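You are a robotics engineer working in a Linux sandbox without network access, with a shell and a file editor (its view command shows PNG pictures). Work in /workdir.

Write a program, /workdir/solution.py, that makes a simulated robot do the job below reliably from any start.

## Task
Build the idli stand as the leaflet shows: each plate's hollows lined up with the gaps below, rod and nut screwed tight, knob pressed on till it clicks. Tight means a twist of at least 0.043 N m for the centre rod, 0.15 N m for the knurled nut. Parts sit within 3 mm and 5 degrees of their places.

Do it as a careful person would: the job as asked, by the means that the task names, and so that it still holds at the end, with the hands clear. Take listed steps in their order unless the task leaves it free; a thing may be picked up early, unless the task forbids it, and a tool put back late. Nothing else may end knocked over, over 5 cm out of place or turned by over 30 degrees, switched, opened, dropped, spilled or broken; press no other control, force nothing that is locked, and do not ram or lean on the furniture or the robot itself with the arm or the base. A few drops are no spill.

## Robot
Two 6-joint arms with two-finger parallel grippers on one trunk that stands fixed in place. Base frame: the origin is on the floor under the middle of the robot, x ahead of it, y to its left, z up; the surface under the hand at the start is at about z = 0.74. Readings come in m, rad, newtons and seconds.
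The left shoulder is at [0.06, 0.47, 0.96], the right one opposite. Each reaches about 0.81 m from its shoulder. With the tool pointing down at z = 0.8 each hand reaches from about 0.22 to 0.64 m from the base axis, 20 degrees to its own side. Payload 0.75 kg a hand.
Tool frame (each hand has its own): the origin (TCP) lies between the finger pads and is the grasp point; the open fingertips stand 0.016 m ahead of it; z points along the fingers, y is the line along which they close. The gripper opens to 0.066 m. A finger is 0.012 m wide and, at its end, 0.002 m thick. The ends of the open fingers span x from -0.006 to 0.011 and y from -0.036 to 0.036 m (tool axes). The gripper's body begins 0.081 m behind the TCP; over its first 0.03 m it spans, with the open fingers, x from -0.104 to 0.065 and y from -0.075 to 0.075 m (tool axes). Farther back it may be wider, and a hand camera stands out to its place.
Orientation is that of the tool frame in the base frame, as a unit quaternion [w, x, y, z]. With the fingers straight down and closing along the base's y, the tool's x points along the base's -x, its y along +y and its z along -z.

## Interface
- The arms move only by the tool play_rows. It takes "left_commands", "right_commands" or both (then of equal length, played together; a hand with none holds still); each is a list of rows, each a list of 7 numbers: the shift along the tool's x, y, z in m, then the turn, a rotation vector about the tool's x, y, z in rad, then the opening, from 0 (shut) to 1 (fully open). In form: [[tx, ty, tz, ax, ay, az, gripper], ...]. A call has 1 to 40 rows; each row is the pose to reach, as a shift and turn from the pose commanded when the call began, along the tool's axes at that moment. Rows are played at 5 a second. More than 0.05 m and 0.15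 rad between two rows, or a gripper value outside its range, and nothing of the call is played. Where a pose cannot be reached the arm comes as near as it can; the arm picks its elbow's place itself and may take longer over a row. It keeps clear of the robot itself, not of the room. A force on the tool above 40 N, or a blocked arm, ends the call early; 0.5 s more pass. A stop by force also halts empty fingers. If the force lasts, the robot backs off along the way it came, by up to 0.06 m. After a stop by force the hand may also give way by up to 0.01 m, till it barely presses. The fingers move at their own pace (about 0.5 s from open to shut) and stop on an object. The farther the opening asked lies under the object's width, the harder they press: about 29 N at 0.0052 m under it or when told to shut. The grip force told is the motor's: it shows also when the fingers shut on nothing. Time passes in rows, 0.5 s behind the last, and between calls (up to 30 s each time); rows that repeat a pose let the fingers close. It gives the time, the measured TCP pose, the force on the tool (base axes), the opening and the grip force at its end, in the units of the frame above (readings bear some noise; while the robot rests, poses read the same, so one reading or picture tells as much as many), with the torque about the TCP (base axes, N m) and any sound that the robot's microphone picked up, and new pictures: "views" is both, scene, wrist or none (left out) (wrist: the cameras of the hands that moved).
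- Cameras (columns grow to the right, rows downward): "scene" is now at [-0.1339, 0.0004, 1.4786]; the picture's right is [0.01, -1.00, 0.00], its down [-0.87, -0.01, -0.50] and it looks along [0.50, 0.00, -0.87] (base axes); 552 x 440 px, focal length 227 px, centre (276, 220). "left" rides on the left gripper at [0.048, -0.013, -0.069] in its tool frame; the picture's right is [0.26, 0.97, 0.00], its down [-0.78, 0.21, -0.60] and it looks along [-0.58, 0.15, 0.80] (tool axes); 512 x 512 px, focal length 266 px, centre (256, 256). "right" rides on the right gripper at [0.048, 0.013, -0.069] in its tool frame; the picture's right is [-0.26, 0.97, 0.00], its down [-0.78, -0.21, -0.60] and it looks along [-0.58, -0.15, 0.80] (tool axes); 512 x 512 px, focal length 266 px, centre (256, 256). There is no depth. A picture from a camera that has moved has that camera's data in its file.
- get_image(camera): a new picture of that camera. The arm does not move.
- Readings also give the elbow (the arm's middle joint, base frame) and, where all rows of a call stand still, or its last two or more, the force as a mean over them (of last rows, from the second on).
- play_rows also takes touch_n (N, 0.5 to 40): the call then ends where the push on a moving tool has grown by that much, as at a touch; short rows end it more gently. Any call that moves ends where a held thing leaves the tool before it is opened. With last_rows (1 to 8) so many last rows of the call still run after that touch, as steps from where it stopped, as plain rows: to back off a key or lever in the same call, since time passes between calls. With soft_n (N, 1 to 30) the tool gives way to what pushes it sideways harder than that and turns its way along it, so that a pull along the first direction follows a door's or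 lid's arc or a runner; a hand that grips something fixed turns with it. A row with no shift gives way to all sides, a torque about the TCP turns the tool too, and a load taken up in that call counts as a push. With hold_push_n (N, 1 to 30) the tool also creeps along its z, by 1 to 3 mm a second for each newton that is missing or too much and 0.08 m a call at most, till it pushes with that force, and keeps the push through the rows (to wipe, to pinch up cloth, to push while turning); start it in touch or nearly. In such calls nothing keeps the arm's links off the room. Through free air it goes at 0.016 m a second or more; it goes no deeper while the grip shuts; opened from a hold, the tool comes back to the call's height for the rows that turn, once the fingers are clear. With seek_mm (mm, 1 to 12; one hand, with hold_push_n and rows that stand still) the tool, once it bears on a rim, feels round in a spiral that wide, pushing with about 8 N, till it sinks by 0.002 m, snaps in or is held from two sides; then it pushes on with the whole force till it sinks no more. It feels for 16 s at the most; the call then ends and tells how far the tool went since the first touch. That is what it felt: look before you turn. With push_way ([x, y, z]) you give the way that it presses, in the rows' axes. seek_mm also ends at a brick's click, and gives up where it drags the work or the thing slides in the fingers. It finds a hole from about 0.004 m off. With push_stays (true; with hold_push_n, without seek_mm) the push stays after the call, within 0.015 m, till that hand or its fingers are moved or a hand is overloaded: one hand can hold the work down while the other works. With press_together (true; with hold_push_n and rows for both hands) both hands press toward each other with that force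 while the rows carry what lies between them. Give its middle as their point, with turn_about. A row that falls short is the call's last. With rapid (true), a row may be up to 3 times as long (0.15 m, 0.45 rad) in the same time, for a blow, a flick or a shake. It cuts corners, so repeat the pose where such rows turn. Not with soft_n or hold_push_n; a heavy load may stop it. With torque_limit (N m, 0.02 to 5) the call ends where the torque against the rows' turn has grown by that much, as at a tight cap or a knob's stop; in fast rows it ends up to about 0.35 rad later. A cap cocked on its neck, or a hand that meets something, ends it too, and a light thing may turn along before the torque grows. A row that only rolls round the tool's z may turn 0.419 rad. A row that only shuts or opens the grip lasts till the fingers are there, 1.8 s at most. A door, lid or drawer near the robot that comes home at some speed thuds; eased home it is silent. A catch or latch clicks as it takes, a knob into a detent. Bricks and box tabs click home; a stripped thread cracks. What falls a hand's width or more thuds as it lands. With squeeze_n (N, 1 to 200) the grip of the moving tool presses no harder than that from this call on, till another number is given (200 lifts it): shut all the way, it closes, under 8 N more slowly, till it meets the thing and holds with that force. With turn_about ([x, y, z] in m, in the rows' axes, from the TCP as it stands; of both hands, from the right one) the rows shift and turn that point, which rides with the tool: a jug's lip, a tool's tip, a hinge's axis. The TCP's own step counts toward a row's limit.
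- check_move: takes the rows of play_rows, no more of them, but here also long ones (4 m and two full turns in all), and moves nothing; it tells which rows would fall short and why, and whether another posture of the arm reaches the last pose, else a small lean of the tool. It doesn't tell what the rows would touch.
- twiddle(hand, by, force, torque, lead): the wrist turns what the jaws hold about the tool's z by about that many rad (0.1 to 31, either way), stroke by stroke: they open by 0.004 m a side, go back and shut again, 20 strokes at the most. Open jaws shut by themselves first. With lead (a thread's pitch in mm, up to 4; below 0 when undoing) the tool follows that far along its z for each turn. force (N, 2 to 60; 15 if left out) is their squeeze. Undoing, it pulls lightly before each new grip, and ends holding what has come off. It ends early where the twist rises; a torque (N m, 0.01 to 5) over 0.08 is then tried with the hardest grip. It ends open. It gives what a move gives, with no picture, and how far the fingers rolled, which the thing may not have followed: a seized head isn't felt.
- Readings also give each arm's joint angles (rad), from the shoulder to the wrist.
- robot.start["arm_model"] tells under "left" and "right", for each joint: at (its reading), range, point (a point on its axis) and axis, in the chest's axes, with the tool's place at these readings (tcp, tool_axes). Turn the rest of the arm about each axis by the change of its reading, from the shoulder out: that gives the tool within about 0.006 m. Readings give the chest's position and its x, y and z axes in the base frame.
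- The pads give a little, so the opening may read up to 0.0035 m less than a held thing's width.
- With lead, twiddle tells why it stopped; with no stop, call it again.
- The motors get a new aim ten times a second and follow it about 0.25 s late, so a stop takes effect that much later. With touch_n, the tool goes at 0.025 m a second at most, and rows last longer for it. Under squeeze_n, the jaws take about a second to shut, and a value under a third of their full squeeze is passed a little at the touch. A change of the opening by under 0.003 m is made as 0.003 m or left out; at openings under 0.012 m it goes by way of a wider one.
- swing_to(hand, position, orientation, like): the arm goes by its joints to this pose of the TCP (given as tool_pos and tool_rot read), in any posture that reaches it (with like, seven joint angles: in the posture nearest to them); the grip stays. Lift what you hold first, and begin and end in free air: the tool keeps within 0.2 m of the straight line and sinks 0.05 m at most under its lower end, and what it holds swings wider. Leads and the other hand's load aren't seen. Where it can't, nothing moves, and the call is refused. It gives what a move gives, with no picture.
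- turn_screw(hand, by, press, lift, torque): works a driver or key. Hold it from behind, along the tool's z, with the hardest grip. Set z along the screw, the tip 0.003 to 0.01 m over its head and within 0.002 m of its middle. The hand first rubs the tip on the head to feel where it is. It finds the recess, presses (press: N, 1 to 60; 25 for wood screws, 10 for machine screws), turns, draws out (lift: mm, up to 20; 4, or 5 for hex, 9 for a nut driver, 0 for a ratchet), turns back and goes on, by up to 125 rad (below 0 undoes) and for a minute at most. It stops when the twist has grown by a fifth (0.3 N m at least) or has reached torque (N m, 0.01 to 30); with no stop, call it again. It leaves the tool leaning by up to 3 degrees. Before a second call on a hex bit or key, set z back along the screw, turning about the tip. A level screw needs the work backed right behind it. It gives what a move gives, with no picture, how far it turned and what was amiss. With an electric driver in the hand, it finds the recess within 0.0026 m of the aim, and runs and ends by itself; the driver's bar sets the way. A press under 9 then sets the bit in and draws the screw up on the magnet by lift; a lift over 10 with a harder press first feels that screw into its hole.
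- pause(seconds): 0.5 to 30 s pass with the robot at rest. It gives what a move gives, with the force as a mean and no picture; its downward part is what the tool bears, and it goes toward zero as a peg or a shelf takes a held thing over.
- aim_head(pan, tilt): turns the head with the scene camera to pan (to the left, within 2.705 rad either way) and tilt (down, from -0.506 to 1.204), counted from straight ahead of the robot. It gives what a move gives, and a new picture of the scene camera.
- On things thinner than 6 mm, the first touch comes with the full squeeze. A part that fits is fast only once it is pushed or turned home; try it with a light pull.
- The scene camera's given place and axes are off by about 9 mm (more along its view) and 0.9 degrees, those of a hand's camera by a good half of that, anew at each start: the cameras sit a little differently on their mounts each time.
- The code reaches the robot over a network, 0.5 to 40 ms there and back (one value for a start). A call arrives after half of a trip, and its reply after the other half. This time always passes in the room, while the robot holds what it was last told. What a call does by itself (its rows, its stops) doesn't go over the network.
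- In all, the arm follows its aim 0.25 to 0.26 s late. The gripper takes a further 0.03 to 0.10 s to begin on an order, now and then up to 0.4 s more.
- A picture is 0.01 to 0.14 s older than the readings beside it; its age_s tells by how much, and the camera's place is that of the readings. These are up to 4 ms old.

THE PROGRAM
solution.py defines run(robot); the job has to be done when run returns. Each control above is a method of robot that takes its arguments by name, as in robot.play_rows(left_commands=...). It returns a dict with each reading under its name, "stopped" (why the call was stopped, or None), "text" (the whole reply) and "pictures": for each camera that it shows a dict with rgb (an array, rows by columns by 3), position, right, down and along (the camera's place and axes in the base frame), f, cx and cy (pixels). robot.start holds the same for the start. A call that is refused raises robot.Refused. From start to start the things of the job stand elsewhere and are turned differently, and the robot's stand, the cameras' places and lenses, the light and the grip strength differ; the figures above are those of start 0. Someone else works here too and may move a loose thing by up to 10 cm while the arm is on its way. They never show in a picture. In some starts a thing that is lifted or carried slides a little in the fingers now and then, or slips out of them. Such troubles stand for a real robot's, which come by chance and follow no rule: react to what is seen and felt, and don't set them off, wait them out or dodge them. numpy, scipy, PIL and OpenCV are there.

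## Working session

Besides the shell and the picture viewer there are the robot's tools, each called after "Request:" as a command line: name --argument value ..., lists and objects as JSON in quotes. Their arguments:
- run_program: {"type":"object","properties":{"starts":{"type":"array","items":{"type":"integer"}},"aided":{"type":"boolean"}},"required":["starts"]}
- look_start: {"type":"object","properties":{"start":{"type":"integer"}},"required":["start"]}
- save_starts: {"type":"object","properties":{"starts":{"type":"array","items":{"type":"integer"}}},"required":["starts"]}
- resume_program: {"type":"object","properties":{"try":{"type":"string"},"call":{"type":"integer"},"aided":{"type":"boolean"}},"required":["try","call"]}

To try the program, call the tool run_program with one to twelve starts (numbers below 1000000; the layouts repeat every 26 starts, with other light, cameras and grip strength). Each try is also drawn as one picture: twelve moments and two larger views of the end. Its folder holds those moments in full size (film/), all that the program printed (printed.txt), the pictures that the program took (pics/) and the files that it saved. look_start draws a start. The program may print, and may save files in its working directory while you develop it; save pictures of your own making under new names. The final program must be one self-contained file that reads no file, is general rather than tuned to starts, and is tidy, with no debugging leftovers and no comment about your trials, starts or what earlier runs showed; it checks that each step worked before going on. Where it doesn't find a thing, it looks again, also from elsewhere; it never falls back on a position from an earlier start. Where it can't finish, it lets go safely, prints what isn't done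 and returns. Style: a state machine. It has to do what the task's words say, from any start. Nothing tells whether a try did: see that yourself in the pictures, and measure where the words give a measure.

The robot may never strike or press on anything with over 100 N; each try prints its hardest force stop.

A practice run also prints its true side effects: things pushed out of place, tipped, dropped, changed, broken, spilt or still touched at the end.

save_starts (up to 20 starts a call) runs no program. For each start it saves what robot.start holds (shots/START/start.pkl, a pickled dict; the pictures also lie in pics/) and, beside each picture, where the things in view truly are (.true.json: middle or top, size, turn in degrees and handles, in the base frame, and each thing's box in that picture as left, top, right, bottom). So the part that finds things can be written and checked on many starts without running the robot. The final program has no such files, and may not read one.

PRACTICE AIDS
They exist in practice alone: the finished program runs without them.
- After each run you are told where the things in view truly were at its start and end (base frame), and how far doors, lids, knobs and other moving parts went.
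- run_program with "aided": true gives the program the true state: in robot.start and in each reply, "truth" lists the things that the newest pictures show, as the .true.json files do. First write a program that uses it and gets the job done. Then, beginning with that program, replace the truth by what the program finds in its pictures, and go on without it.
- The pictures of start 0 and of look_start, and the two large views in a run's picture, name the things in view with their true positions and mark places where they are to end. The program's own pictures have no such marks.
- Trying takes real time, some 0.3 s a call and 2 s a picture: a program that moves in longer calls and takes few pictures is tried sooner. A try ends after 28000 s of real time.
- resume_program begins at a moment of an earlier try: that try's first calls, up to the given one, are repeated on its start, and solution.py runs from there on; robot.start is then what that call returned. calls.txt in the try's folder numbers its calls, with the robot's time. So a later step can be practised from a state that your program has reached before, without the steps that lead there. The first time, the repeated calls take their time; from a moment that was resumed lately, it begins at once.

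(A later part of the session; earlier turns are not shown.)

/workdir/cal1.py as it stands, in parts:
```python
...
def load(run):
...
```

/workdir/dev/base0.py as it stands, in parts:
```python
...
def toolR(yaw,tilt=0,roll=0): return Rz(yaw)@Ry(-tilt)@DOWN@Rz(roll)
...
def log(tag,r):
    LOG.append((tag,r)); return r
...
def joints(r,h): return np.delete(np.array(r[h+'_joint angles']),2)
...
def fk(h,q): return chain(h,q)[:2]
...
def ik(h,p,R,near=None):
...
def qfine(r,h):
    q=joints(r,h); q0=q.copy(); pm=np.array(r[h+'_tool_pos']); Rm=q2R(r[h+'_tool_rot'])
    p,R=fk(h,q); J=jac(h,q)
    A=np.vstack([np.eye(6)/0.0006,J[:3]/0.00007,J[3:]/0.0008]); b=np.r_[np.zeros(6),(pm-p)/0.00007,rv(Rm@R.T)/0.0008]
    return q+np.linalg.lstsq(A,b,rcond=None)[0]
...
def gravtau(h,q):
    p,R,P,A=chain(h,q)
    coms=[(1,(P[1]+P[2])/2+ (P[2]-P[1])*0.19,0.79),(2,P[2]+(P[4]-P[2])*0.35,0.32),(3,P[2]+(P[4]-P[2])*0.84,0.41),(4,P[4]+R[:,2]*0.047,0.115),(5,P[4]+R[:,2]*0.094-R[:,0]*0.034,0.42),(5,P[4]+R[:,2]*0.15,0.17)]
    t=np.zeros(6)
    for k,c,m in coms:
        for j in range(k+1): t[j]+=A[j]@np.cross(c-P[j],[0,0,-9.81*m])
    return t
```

View /workdir/view/a.png

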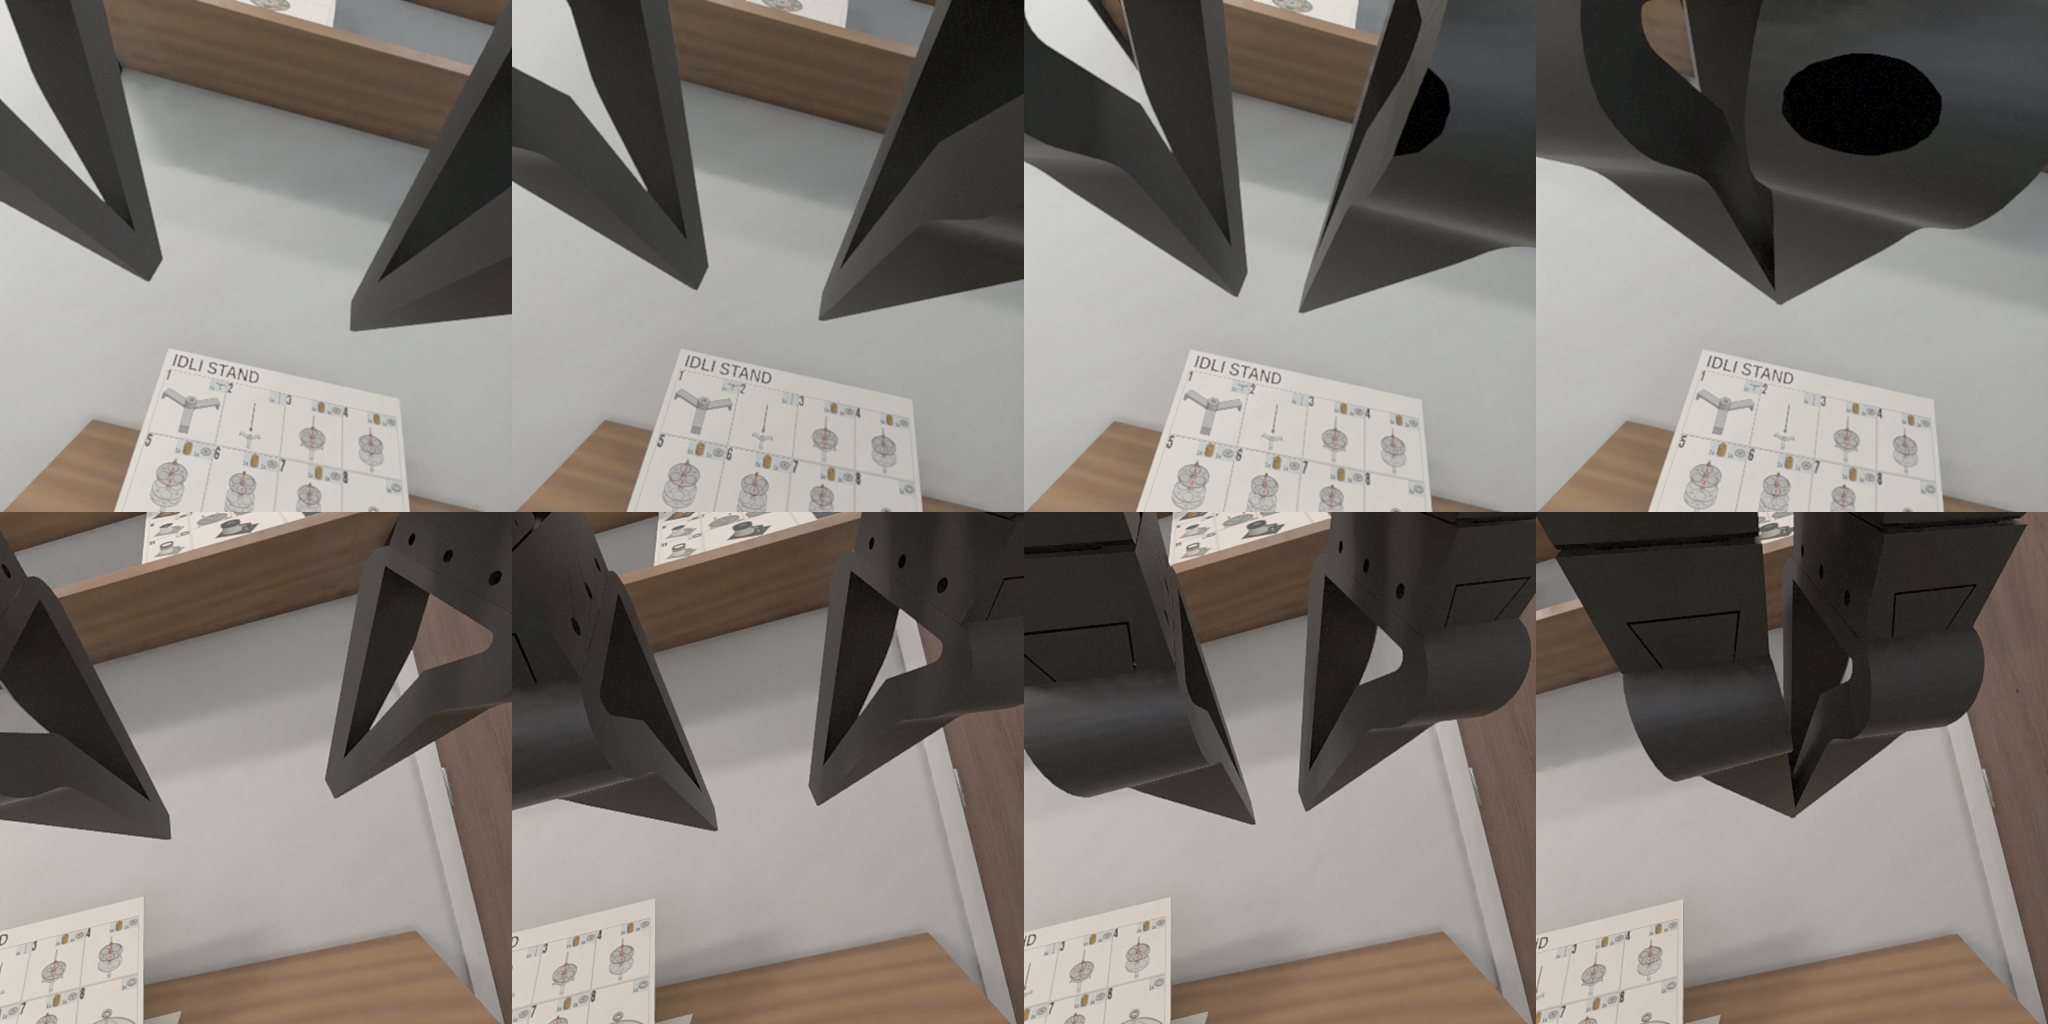

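```bash
cd /workdir; cat > t.py <<'E'
exec(open('dev/base0.py').read())
L=pickle.load(open(f'runs/009_start0/log.pkl','rb'))
h='left'; rows=[]
for e in L:
    if e['h']!=h or e['tag'] in('finger','pic','go','swing'): continue
    q=qfine(e['r'],h); qc=ik(h,e['p'],e['R'],q)
    if e['tag']=='goq': rows.append([]); q0=qc
    rows[-1].append((q-qc,qc-q0,gravtau(h,q),qc,joints(e['r'],h)-qc))
for r in rows:
    if len(r)<7: continue
    r=np.array(r)
    print('q',r[0,3].round(1),'t2 %.1f'%r[0,2,1],' | '.join('%+d '%np.sign(r[1,1,j])+' '.join('%3d'%x for x in r[1:,0,j]*1000) for j in (1,2,4)))
E
python3 t.py
```

```text
q [ 0.5  0.   1.7  0.1  1.4 -0.9] t2 4.7 -1  19  21  21   6   0   3 | +1   3   0   1  12  18  14 | +1  -3  -1  -4   9   2   7
q [ 0.6  0.6  0.8 -0.1  1.4 -2.2] t2 7.8 -1  31  36  24   7   1   0 | -1  25  16  19   0  14   9 | +1  -5  -1  -6   7  -5   0
q [0.9 0.3 1.4 0.1 1.6 1.1] t2 6.4 -1  26  29  24   1   4   3 | -1  17  16  20   5   2   0 | -1   2   4   0  -8  -6  -5
q [ 0.8  0.5  1.  -0.1  1.7 -0.6] t2 7.3 -1  41  38  38   9   4   3 | -1   3   3   4  -6   2   2 | -1  12  12  10   1  -4  -4
q [ 0.6  0.5  1.  -0.   1.7  0.7] t2 7.3 +1   5   8  11  44  37  37 | +1   1   0  -3  -5  -1   4 | +1  -4  -3   1  15   7   6
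q [ 0.9  0.3  1.4 -0.   1.4  0.3] t2 6.5 -1  27  26  31   4   2   6 | -1  22  18  16   2   5   0 | -1   0   0   4   0   0   0
q [ 1.   0.4  1.2 -0.   1.5  0.7] t2 6.7 +1   7   6   6  32  35  34 | -1   9  12  14   0  -1  -2 | -1  12   8   2  -2  -3  -2
q [1.  0.4 1.3 0.1 1.5 1.2] t2 6.7 -1  28  30  32   7   2   4 | -1  21  17  14  -3   4   2 | +1  -7  -4  -3   8   1   3
q [0.4 0.2 1.5 0.1 1.7 0.3] t2 5.6 -1  29  27  26   3   1   4 | +1   0   0   0  15  18  14 | -1   2   3   5  -5  -8  -2
q [ 0.2 -0.   1.9  0.3  1.2 -1.6] t2 4.5 -1  19  21  24   0   3   1 | +1   3   0  -1  17  15  15 | -1   3   6   8  -1   0  -2
q [0.6 0.4 1.3 0.4 1.1 1.4] t2 6.9 -1  33  29  27   1   0   1 | +1   0   4   6  26  27  22 | +1  -5  -4  -8   4   0   3
q [0.8 0.1 1.6 0.  1.5 0.1] t2 5.3 -1  23  20  20   0   1  -2 | -1  22  23  22   0   0   6 | +1  -4  -6  -6   7   6   1
q [ 0.3  0.7  0.7 -0.   1.7 -2.6] t2 7.9 +1  11  12  13  36  36  32 | -1   6   6   1   4   7  12 | -1   8   8  12  -8  -4  -6
q [ 0.5 -0.1  1.7  0.   1.7 -0.3] t2 4.3 -1  19  22  22  -1   1   2 | -1  21  16  16  11   9   8 | -1   0   2   3 -14 -10  -5
```

```bash
cd /workdir; mkdir -p src exp; cat > src/00_head.py <<'E'
"""Builds the idli stand of the leaflet with two soft-jointed arms."""
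import cv2
import numpy as np
from scipy import ndimage
from scipy.optimize import least_squares
from scipy.spatial.transform import Rotation

MM = 1e-3
DEG = np.pi / 180
UP = np.array([0.0, 0.0, 1.0])
SIDES = ("left", "right")


E
cat > src/10_kin.py <<'E'
# ---------------------------------------------------------------- geometry

def unit(v):
    return v / (np.linalg.norm(v, axis=-1, keepdims=True) + 1e-12)


def wrap(angle, period=2 * np.pi):
    return (angle + period / 2) % period - period / 2


def rot_y(a):
    c, s = np.cos(a), np.sin(a)
    return np.array([[c, 0, s], [0, 1, 0], [-s, 0, c]])


def rot_z(a):
    c, s = np.cos(a), np.sin(a)
    return np.array([[c, -s, 0], [s, c, 0], [0, 0, 1]])


def rot_of(vector):
    return cv2.Rodrigues(np.asarray(vector, float))[0]


def vector_of(rot):
    return Rotation.from_matrix(rot).as_rotvec()


def angle_between(a, b):
    return float(np.arccos(np.clip(unit(a) @ unit(b), -1, 1)))


def turn_onto(a, b):
    """The smallest rotation that takes direction a to direction b."""
    return rot_of(unit(np.cross(a, b)) * angle_between(a, b))


def heading(angle):
    return np.array([np.cos(angle), np.sin(angle), 0.0])


def bearing(v):
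    return float(np.arctan2(v[1], v[0]))


def flat(v):
    """Length of the level part of v."""
    return np.hypot(v[..., 0], v[..., 1])


def at_height(p, z):
    return np.array([p[0], p[1], z])


def tool_rot(yaw, tilt=0.0, roll=0.0):
    """Fingers down, then tipped by tilt so that they point toward yaw."""
    return rot_z(yaw) @ rot_y(np.pi - tilt) @ rot_z(roll)


# -------------------------------------------------------------- kinematics

SHOULDER = {"left": np.array([0.06, 0.47, 0.96]), "right": np.array([0.06, -0.47, 0.96])}
JOINT_SIGN = {"left": np.array([-1.0, 1, 1, -1, 1, -1]), "right": np.ones(6)}
UPPER_ARM = np.array([0.05955, 0.0, 0.3])
FOREARM, HAND = 0.3, 0.1997
JOINT_MIN = np.array([-2.9, -1.7, 0.45, -2.6, 0.22, -2.9])   # clear of stops and singularities
JOINT_MAX = np.array([2.9, 1.16, 2.9, 2.6, 2.1, 2.9])


def chain(side, q):
    """Tool position and rotation, and a point and the axis of every joint."""
    a = q * JOINT_SIGN[side]
    base = rot_z(a[0])
    upper = base @ rot_y(a[1])
    fore = upper @ rot_y(a[2])
    rolled = fore @ rot_z(a[3])
    rot = rolled @ rot_y(a[4]) @ rot_z(a[5])
    shoulder = SHOULDER[side]
    elbow = shoulder + upper @ UPPER_ARM
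    wrist = elbow + fore[:, 2] * FOREARM
    points = np.array([shoulder, shoulder, elbow, wrist, wrist, wrist])
    axes = np.array([UP, base[:, 1], base[:, 1], fore[:, 2], rolled[:, 1], rot[:, 2]])
    return wrist + rot[:, 2] * HAND, rot, points, axes * JOINT_SIGN[side][:, None]


def forward(side, q):
    return chain(side, q)[:2]


def jacobian(side, q, point=np.zeros(3)):
    """Motion of a point of the tool, and the tool's turn, per joint."""
    pos, rot, points, axes = chain(side, q)
    return np.vstack([np.cross(axes, pos + rot @ point - points).T, axes.T])


def inverse(side, pos, rot):
    """Joint angles with the elbow up and the wrist bent down; None if out of reach."""
    wrist = pos - rot[:, 2] * HAND - SHOULDER[side]
    upper, crank = np.linalg.norm(UPPER_ARM), np.arctan2(UPPER_ARM[0], UPPER_ARM[2])
    cosine = (wrist @ wrist - upper ** 2 - FOREARM ** 2) / (2 * upper * FOREARM)
    if abs(cosine) > 1:
        return None
    bend = np.arccos(cosine)
    lean = np.arctan2(flat(wrist), wrist[2]) - np.arctan2(FOREARM * np.sin(bend), upper + FOREARM * cosine)
    m = (rot_z(bearing(wrist)) @ rot_y(lean + bend)).T @ rot
    q = [bearing(wrist), lean - crank, bend + crank, np.arctan2(m[1, 2], m[0, 2]),
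         np.arccos(np.clip(m[2, 2], -1, 1)), np.arctan2(m[2, 1], -m[2, 0])]
    return np.array(q) * JOINT_SIGN[side]


def shoulder_load(side, q):
    """Torque of the arm's own weight about the shoulder, N m."""
    pos, _, points, _ = chain(side, q)
    out = heading(q[0] * JOINT_SIGN[side][0])
    return float((np.array([points[2], points[4], pos]) - points[0]) @ out @ [8.1, 8.1, 3.3])


def joint_slack(side, q):
    """How far each joint sags under its command, and half the band that friction leaves it."""
    load = shoulder_load(side, q)
    sag = np.array([0, 1.0 + 2.4 * load, 9.0, 0, 1.5, 0]) * 1e-3
    band = np.array([2.2, 4.5 + 1.25 * abs(load), 7.0, 2.5, 3.2, 2.5]) * 1e-3
    return sag, band


E
cat > src/20_arm.py <<'E'
# -------------------------------------------------------------------- arms

FULL_OPENING = 0.066


class Trouble(Exception):
    """A step did not go as planned."""


class Arm:
    """One arm, moved in true poses: it makes up for joint offsets, sag and friction."""

    def __init__(self, robot, side):
        self.robot, self.side = robot, side
        self.offsets = np.zeros(6)           # true joint angles less the readings
        self.mount_error = np.zeros(6)       # the camera's shift and turn, tool frame
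        self.opening = FULL_OPENING
        self.trim = np.zeros(6)              # learnt part of the command
        self.way = np.zeros(6)               # the edge of its friction band that each joint is on
        self.sounds = []
        self.note(robot.start)
        self.aim = self.q.copy()
        self.command = forward(side, self.q)

    def note(self, reply):
        """Take in the readings of a reply."""
        side = self.side
        self.reply = reply
        q = np.delete(np.array(reply[side + "_joint angles"]), 2)
        pos, rot = forward(side, q)
        w, x, y, z = reply[side + "_tool_rot"]
        turn = vector_of(Rotation.from_quat([x, y, z, w]).as_matrix() @ rot.T)
        weight = np.r_[[1 / 0.1e-3] * 3, [1 / 0.8e-3] * 3, [1 / 0.8e-3] * 6]
        rows = np.vstack([jacobian(side, q), np.eye(6)]) * weight[:, None]
        miss = np.r_[reply[side + "_tool_pos"] - pos, turn, np.zeros(6)] * weight
        self.q = q + np.linalg.lstsq(rows, miss, rcond=None)[0]
        self.pos, self.rot = self.pose_at(self.q)
        self.gap = reply[side + "_finger_gap"]
        self.force = np.array(reply.get(side + "_mean force", reply[side + "_wrist_force"]))
        self.torque = np.array(reply[side + "_ft_torque"])
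        return reply

    def pose_at(self, q):
        return forward(self.side, q + self.offsets)

    def joints_for(self, pos, rot):
        """The readings at which the tool truly has this pose; None if out of reach."""
        q = inverse(self.side, pos, rot)
        if q is None:
            return None
        q = q - self.offsets
        return q if np.all(q > JOINT_MIN) and np.all(q < JOINT_MAX) else None

    def point(self, local):
        """Where a point that rides with the tool is now."""
        return self.pos + self.rot @ local

    def sync(self):
        """Make the command a known one again, where the arm stands."""
        sag, _ = joint_slack(self.side, self.q)
        q = self.q - sag
        pos, rot = forward(self.side, q)
        x, y, z, w = Rotation.from_matrix(rot).as_quat()
        self.note(self.robot.swing_to(hand=self.side, position=pos.tolist(), orientation=[w, x, y, z],
                                      like=np.insert(q, 2, 0).tolist()))
        self.command, self.aim = (pos, rot), self.q.copy()
        self.way[:], self.trim[:] = 0, 0

    def send(self, poses, **options):
        """Play commanded poses as rows."""
        for first in range(0, len(poses), 40):
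            part = poses[first:first + 40]
            pos, rot = self.command
            rows = [[*(rot.T @ (p - pos)).tolist(), *vector_of(rot.T @ r).tolist(),
                     float(np.clip(self.opening / FULL_OPENING, 0, 1))] for p, r in part]
            reply = self.note(self.robot.play_rows(**{self.side + "_commands": rows}, **options))
            self.command = part[-1]
            if reply["stopped"]:
                break
        return reply

    def command_for(self, q):
        sag, band = joint_slack(self.side, q)
        return forward(self.side, q - sag + band * self.way + self.trim)

    def follow(self, path, hold=1, **options):
        """Go through these joint readings, one a row."""
        poses = []
        for q in path:
            self.way = np.clip(self.way + (q - self.aim) / 1e-3, -1, 1)
            self.aim = q
            poses.append(self.command_for(q))
        reply = self.send(poses + poses[-1:] * hold, **options)
        if reply["stopped"]:
            print("STOP", reply["stopped"])
        return reply

    def joint_path(self, start, goal, step=0.028):
        """Rows of a move that is straight in the joints."""
        poses = [forward(self.side, start + (goal - start) * t) for t in np.linspace(0, 1, 9)]
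        shift = max(np.linalg.norm(a[0] - b[0]) for a, b in zip(poses, poses[1:]))
        turn = max(np.linalg.norm(vector_of(a[1].T @ b[1])) for a, b in zip(poses, poses[1:]))
        count = int(8 * max(shift / step, turn / (3.4 * step), np.abs(goal - start).max() / (40 * step))) + 1
        return [start + (goal - start) * (k + 1) / count for k in range(count)]

    def line_path(self, start, pos, rot, step=0.02):
        """Rows of a straight move of the tool; None if it leaves the reach."""
        p0, r0 = self.pose_at(start)
        turn = vector_of(r0.T @ rot)
        count = int(max(np.linalg.norm(pos - p0) / step, np.linalg.norm(turn) / (4 * step))) + 1
        path = [start]
        for t in np.arange(1, count + 1) / count:
            q = self.joints_for(p0 + (pos - p0) * t, r0 @ rot_of(turn * t))
            if q is None or np.abs(q - path[-1]).max() > 0.5:
                return None
            path.append(q)
        return path[1:]

    def line(self, pos, rot=None, step=0.02, hold=1):
        path = self.line_path(self.aim, pos, self.pose_at(self.aim)[1] if rot is None else rot, step)
        if path is None:
            raise Trouble("a straight move is out of reach")
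        return self.follow(path, hold)

    def settle(self, goal, local=np.zeros(3), within=(0.5 * MM, 0.5 * MM, 0.7 * MM), tries=6):
        """Bring a point of the tool onto goal by small steps, sparing reversals of the heavy joints."""
        within = np.asarray(within)
        rot = self.pose_at(self.aim)[1]
        for _ in range(tries):
            miss = goal - self.point(local)
            if np.all(np.abs(miss) < within):
                break
            jac = jacobian(self.side, self.q + self.offsets, local)
            weight = np.r_[2 / within, [1 / (0.7 * DEG)] * 3]
            wanted = np.r_[miss, vector_of(rot @ self.rot.T)] * weight
            ease = np.full(6, 10e-3)
            _, band = joint_slack(self.side, self.q)
            for _ in range(3):
                step = np.linalg.lstsq(np.vstack([jac * weight[:, None], np.diag(1 / ease)]),
                                       np.r_[wanted, np.zeros(6)], rcond=None)[0]
                ease = np.where(step * self.way < 0, np.minimum(ease, 2e-5 / band), ease)
            way = np.where(np.abs(step) > 0.6e-3, np.sign(step), self.way)
            self.trim += np.where(way == np.sign(self.way), step, 0.0) * (np.abs(step) > 0.3e-3)
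            turned = way != np.sign(self.way)
            self.trim += np.where(turned, step - 0.2 * band * (way - self.way), 0.0)
            self.way = way
            self.send([self.command_for(self.aim)] * 2)
        return goal - self.point(local)

    def rest(self, rows=2):
        return self.send([self.command] * rows)

    def grip(self, opening, rows=3, **options):
        self.opening = opening
        return self.send([self.command] * rows, **options)


E
cat > build.py <<'E'
#!/usr/bin/env python3
import sys,glob
files=sorted(glob.glob('/workdir/src/*.py'))
s=''.join(open(f).read() for f in files).rstrip()+'\n'
open('/workdir/lib.py','w').write(s)
for a in sys.argv[1:]: s+='\n\n'+open('/workdir/exp/'+a+'.py').read()
open('/workdir/solution.py','w').write(s)
compile(s,'solution.py','exec'); print(len(s.splitlines()),'lines')
E
chmod +x build.py
cat > exp/ctl.py <<'E'
def run(robot):
    np.set_printoptions(precision=1,suppress=True,linewidth=160)
    A={h:Arm(robot,h) for h in SIDES}
    for a in A.values(): a.sync()
    a=A['left']; a.follow(a.joint_path(a.aim,a.joints_for(np.array([0.25,0.45,1.1]),tool_rot(0,0.3))))
    a=A['right']; rng=np.random.default_rng(0); n=0
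    while n<10:
        p=np.array([rng.uniform(.3,.68),-rng.uniform(0.0,.45),rng.uniform(.83,0.97)])
        R=tool_rot(bearing(p-SHOULDER['right'])+rng.uniform(-.7,.7),rng.uniform(0.5,0.9))
        q=a.joints_for(p+0.06*UP,R)
        if q is None or a.line_path(q,p,R) is None: continue
        n+=1; a.trim[:]=0
        a.follow(a.joint_path(a.aim,q)); out=[(a.pos-p-0.06*UP)*1000]
        a.line(p+0.02*UP); out.append((a.pos-p-0.02*UP)*1000)
        t=a.reply['clock']; a.settle(p+0.02*UP); out.append((a.pos-p-0.02*UP)*1000); k=(a.reply['clock']-t)/0.9
        a.line(p+0.01*UP,step=0.005); out.append((a.pos-p-0.01*UP)*1000)
        a.line(p,step=0.005); out.append((a.pos-p)*1000)
        a.rest(10); out.append((a.pos-p)*1000)
        print(*out,round(k),(vector_of(a.rot@R.T)/DEG))
        a.line(p+0.06*UP)
E
./build.py ctl; python3 - <<'E'
import sys; sys.path.insert(0,'/workdir')
import lib
exec(open('/workdir/dev/base0.py').read())
rng=np.random.default_rng(0)
for i in range(4):
    q=rng.uniform(-1,1,6)*[1,.5,.5,1,.5,1]+[0,.4,1.4,0,1,0]; print(gravtau('left',q)[1],lib.shoulder_load('left',q),np.abs(lib.inverse('left',*lib.forward('left',q))-q).max(),np.abs(fk('left',q)[0]-lib.forward('left',q)[0]).max())
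print(toolR(.3,.5,.2)-lib.tool_rot(.3,.5,.2))
E
```

```text
315 lines
5.551938303018352 5.508509920390662 7.771561172376096e-16 5.551115123125783e-17
7.420782048392275 7.327989199945962 4.440892098500626e-16 1.1102230246251565e-16
4.468125288845471 4.3300481518327505 4.440892098500626e-16 5.551115123125783e-17
6.687653761978942 6.586172624515346 5.551115123125783e-16 1.1102230246251565e-16
[[ 0.  0. -0.]
 [-0. -0. -0.]
 [ 0. -0.  0.]]
```

Request:
run_program --starts '[0]'

```text
start 0: the program ran to its end; ended at 156 s after 106 calls; force stops 0; side effects: none; picture: runs/010_start0/film.png
truly, at the start (base frame, m): three-legged stand foot middle [0.522, 0.0, 0.766], turned -90.0 degrees; idli plate middle [0.581, 0.35, 0.764], turned -80.0 degrees; spacer sleeve middle [0.439, 0.229, 0.759], turned 120.0 degrees; idli plate middle [0.387, 0.417, 0.762], turned -154.0 degrees; spacer sleeve middle [0.371, 0.175, 0.759], turned -36.0 degrees; idli plate middle [0.582, 0.167, 0.764], turned -172.0 degrees; spacer sleeve middle [0.343, -0.117, 0.759], turned -90.0 degrees; idli plate middle [0.667, -0.344, 0.762], turned -83.0 degrees; spacer sleeve middle [0.315, 0.06, 0.747], turned 15.0 degrees; idli plate middle [0.39, -0.419, 0.762], turned -24.0 degrees; spacer sleeve middle [0.367, -0.012, 0.759], turned -143.0 degrees; wide washer middle [0.495, -0.135, 0.763], turned -90.0 degrees; centre rod middle [0.395, 0.125, 0.845], turned -90.0 degrees; knurled nut middle [0.418, 0.025, 0.758], turned -167.0 degrees; black lifting knob middle [0.675, -0.134, 0.753], turned -150.0 degrees; green work board middle [0.495, 0.0, 0.755], turned -90.0 degrees
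truly, at the end (base frame, m): three-legged stand foot middle [0.522, 0.0, 0.766], turned -90.0 degrees; idli plate middle [0.581, 0.35, 0.764], turned -80.0 degrees; spacer sleeve middle [0.439, 0.229, 0.759], turned 120.0 degrees; idli plate middle [0.387, 0.417, 0.762], turned -154.0 degrees; spacer sleeve middle [0.371, 0.175, 0.759], turned -36.0 degrees; idli plate middle [0.582, 0.167, 0.764], turned -172.0 degrees; spacer sleeve middle [0.343, -0.117, 0.759], turned -90.0 degrees; idli plate middle [0.667, -0.344, 0.762], turned -83.0 degrees; spacer sleeve middle [0.315, 0.06, 0.747], turned 15.0 degrees; idli plate middle [0.39, -0.419, 0.762], turned -24.0 degrees; spacer sleeve middle [0.367, -0.012, 0.759], turned -143.0 degrees; wide washer middle [0.495, -0.135, 0.763], turned -90.0 degrees; centre rod middle [0.395, 0.125, 0.845], turned -90.0 degrees; knurled nut middle [0.418, 0.025, 0.758], turned -167.0 degrees; black lifting knob middle [0.675, -0.134, 0.753], turned -150.0 degrees; green work board middle [0.495, 0.0, 0.755], turned -90.0 degrees
[-0.1 -0.3  0.4] [ 0.2 -0.5 -0.4] [0.3 0.  0.2] [-0.6 -0.8 -1.5] [-0.6 -1.  -2.2] [-0.8 -1.1 -3. ] 2 [-0.4 -0.1  0.1]
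[-1.3 -1.8 -3.8] [-0.5 -0.8 -0.3] [-0.1 -0.2 -0.5] [0.7 0.4 1. ] [ 0.8  0.8 -0. ] [ 0.6  0.7 -0.9] 6 [ 0.  -0.1 -0.2]
[-0.2 -1.3 -0.2] [0.2 0.1 0.5] [0.2 0.1 0.5] [0.9 0.  0.6] [1.  0.2 0.7] [0.6 0.1 0.2] 0 [0.1 0.1 0.1]
[ 0.3  0.  -2. ] [-0.1  0.9  0.8] [-0.2  0.2 -0.2] [0.8 1.6 1.6] [0.2 1.6 0.3] [ 0.1  1.1 -0.4] 6 [ 0.1 -0.2  0.2]
[-1.4 -1.5 -0.2] [ 0.6 -2.2  0.7] [ 0.6 -0.5 -0.5] [ 0.6 -1.4  1.3] [ 0.9 -1.4  1.2] [ 0.5 -1.7  0.6] 6 [ 0.2  0.1 -0.4]
[ 0.1 -0.3 -0.8] [ 0.8 -0.7  0.5] [1.  1.8 1.7] [ 0.6  1.5 -0.4] [ 0.3  1.9 -0.1] [-0.   1.7 -1.1] 6 [-0.1  0.  -0.1]
[ 1.8 -1.2  0.6] [ 0.9 -2.   0.4] [-0.   0.7 -0. ] [-0.3  0.8  0.6] [0.3 0.6 0.6] [ 0.   0.8 -0.1] 6 [ 0.1  0.2 -0.1]
[-1.6 -0.1 -1.1] [-0.9  2.   0.9] [-0.3  0.1 -0.3] [ 0.4 -0.4 -1.3] [ 0.7 -0.5 -2.1] [ 0.1 -0.9 -3.1] 7 [-0.2  0.  -0.1]
[-1.6 -0.2 -2.1] [-1.  1. -1.] [-0.4 -0.2 -0.4] [-0.3 -0.1 -4.4] [-0.9 -0.4 -2.5] [-0.8 -0.6 -4.3] 3 [-0.5  0.2  0. ]
[-1.   0.1 -1.4] [-1.3  0.6 -2.2] [ 0.1  0.4 -0.4] [ 1.4 -0.2  2.6] [ 1.1 -1.   3. ] [ 1.1 -1.1  2.7] 2 [ 0.3 -0.3  0.2]
```

```bash
cd /workdir && ls -la . src exp dev && cat build.py
```

```text
.:
total 100
drwxr-xr-x 10 agent agent  4096 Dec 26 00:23 .
drwxr-xr-x 22 root  root   4096 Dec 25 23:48 ..
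-rw-r--r--  1 agent agent   627 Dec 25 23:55 alltruth.py
-rwxr-xr-x  1 agent agent   356 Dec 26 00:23 build.py
-rw-r--r--  1 agent agent  2564 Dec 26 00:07 cal1.py
-rw-r--r--  1 agent agent  1855 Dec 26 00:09 cal2.py
drwxr-xr-x  2 agent agent  4096 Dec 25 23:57 dev
drwxr-xr-x  2 agent agent  4096 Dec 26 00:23 exp
-rw-r--r--  1 agent agent 11557 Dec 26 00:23 lib.py
-rwxr-xr-x  1 agent agent   924 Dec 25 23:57 m.py
-rw-r--r--  1 agent agent   506 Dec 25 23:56 mont.py
drwxr-xr-x  2 agent agent  4096 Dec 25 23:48 pics
drwxr-xr-x 13 agent agent  4096 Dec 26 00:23 runs
drwxr-xr-x 28 agent agent  4096 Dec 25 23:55 shots
-rw-r--r--  1 agent agent 12685 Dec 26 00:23 solution.py
drwxr-xr-x  2 agent agent  4096 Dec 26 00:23 src
drwxr-xr-x  3 agent agent  4096 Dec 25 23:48 start0
-rw-r--r--  1 agent agent   558 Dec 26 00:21 t.py
drwxr-xr-x  2 agent agent  4096 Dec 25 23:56 view

dev:
total 16
drwxr-xr-x  2 agent agent 4096 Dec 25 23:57 .
drwxr-xr-x 10 agent agent 4096 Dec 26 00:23 ..
-rw-r--r--  1 agent agent 7250 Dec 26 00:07 base0.py

exp:
total 12
drwxr-xr-x  2 agent agent 4096 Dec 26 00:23 .
drwxr-xr-x 10 agent agent 4096 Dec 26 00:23 ..
-rw-r--r--  1 agent agent 1126 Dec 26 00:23 ctl.py

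src:
total 28
drwxr-xr-x  2 agent agent 4096 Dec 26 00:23 .
drwxr-xr-x 10 agent agent 4096 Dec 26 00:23 ..
-rw-r--r--  1 agent agent  301 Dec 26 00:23 00_head.py
-rw-r--r--  1 agent agent 4104 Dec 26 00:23 10_kin.py
-rw-r--r--  1 agent agent 7154 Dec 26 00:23 20_arm.py
#!/usr/bin/env python3
import sys,glob
files=sorted(glob.glob('/workdir/src/*.py'))
s=''.join(open(f).read() for f in files).rstrip()+'\n'
open('/workdir/lib.py','w').write(s)
for a in sys.argv[1:]: s+='\n\n'+open('/workdir/exp/'+a+'.py').read()
open('/workdir/solution.py','w').write(s)
compile(s,'solution.py','exec'); print(len(s.splitlines()),'lines')
```

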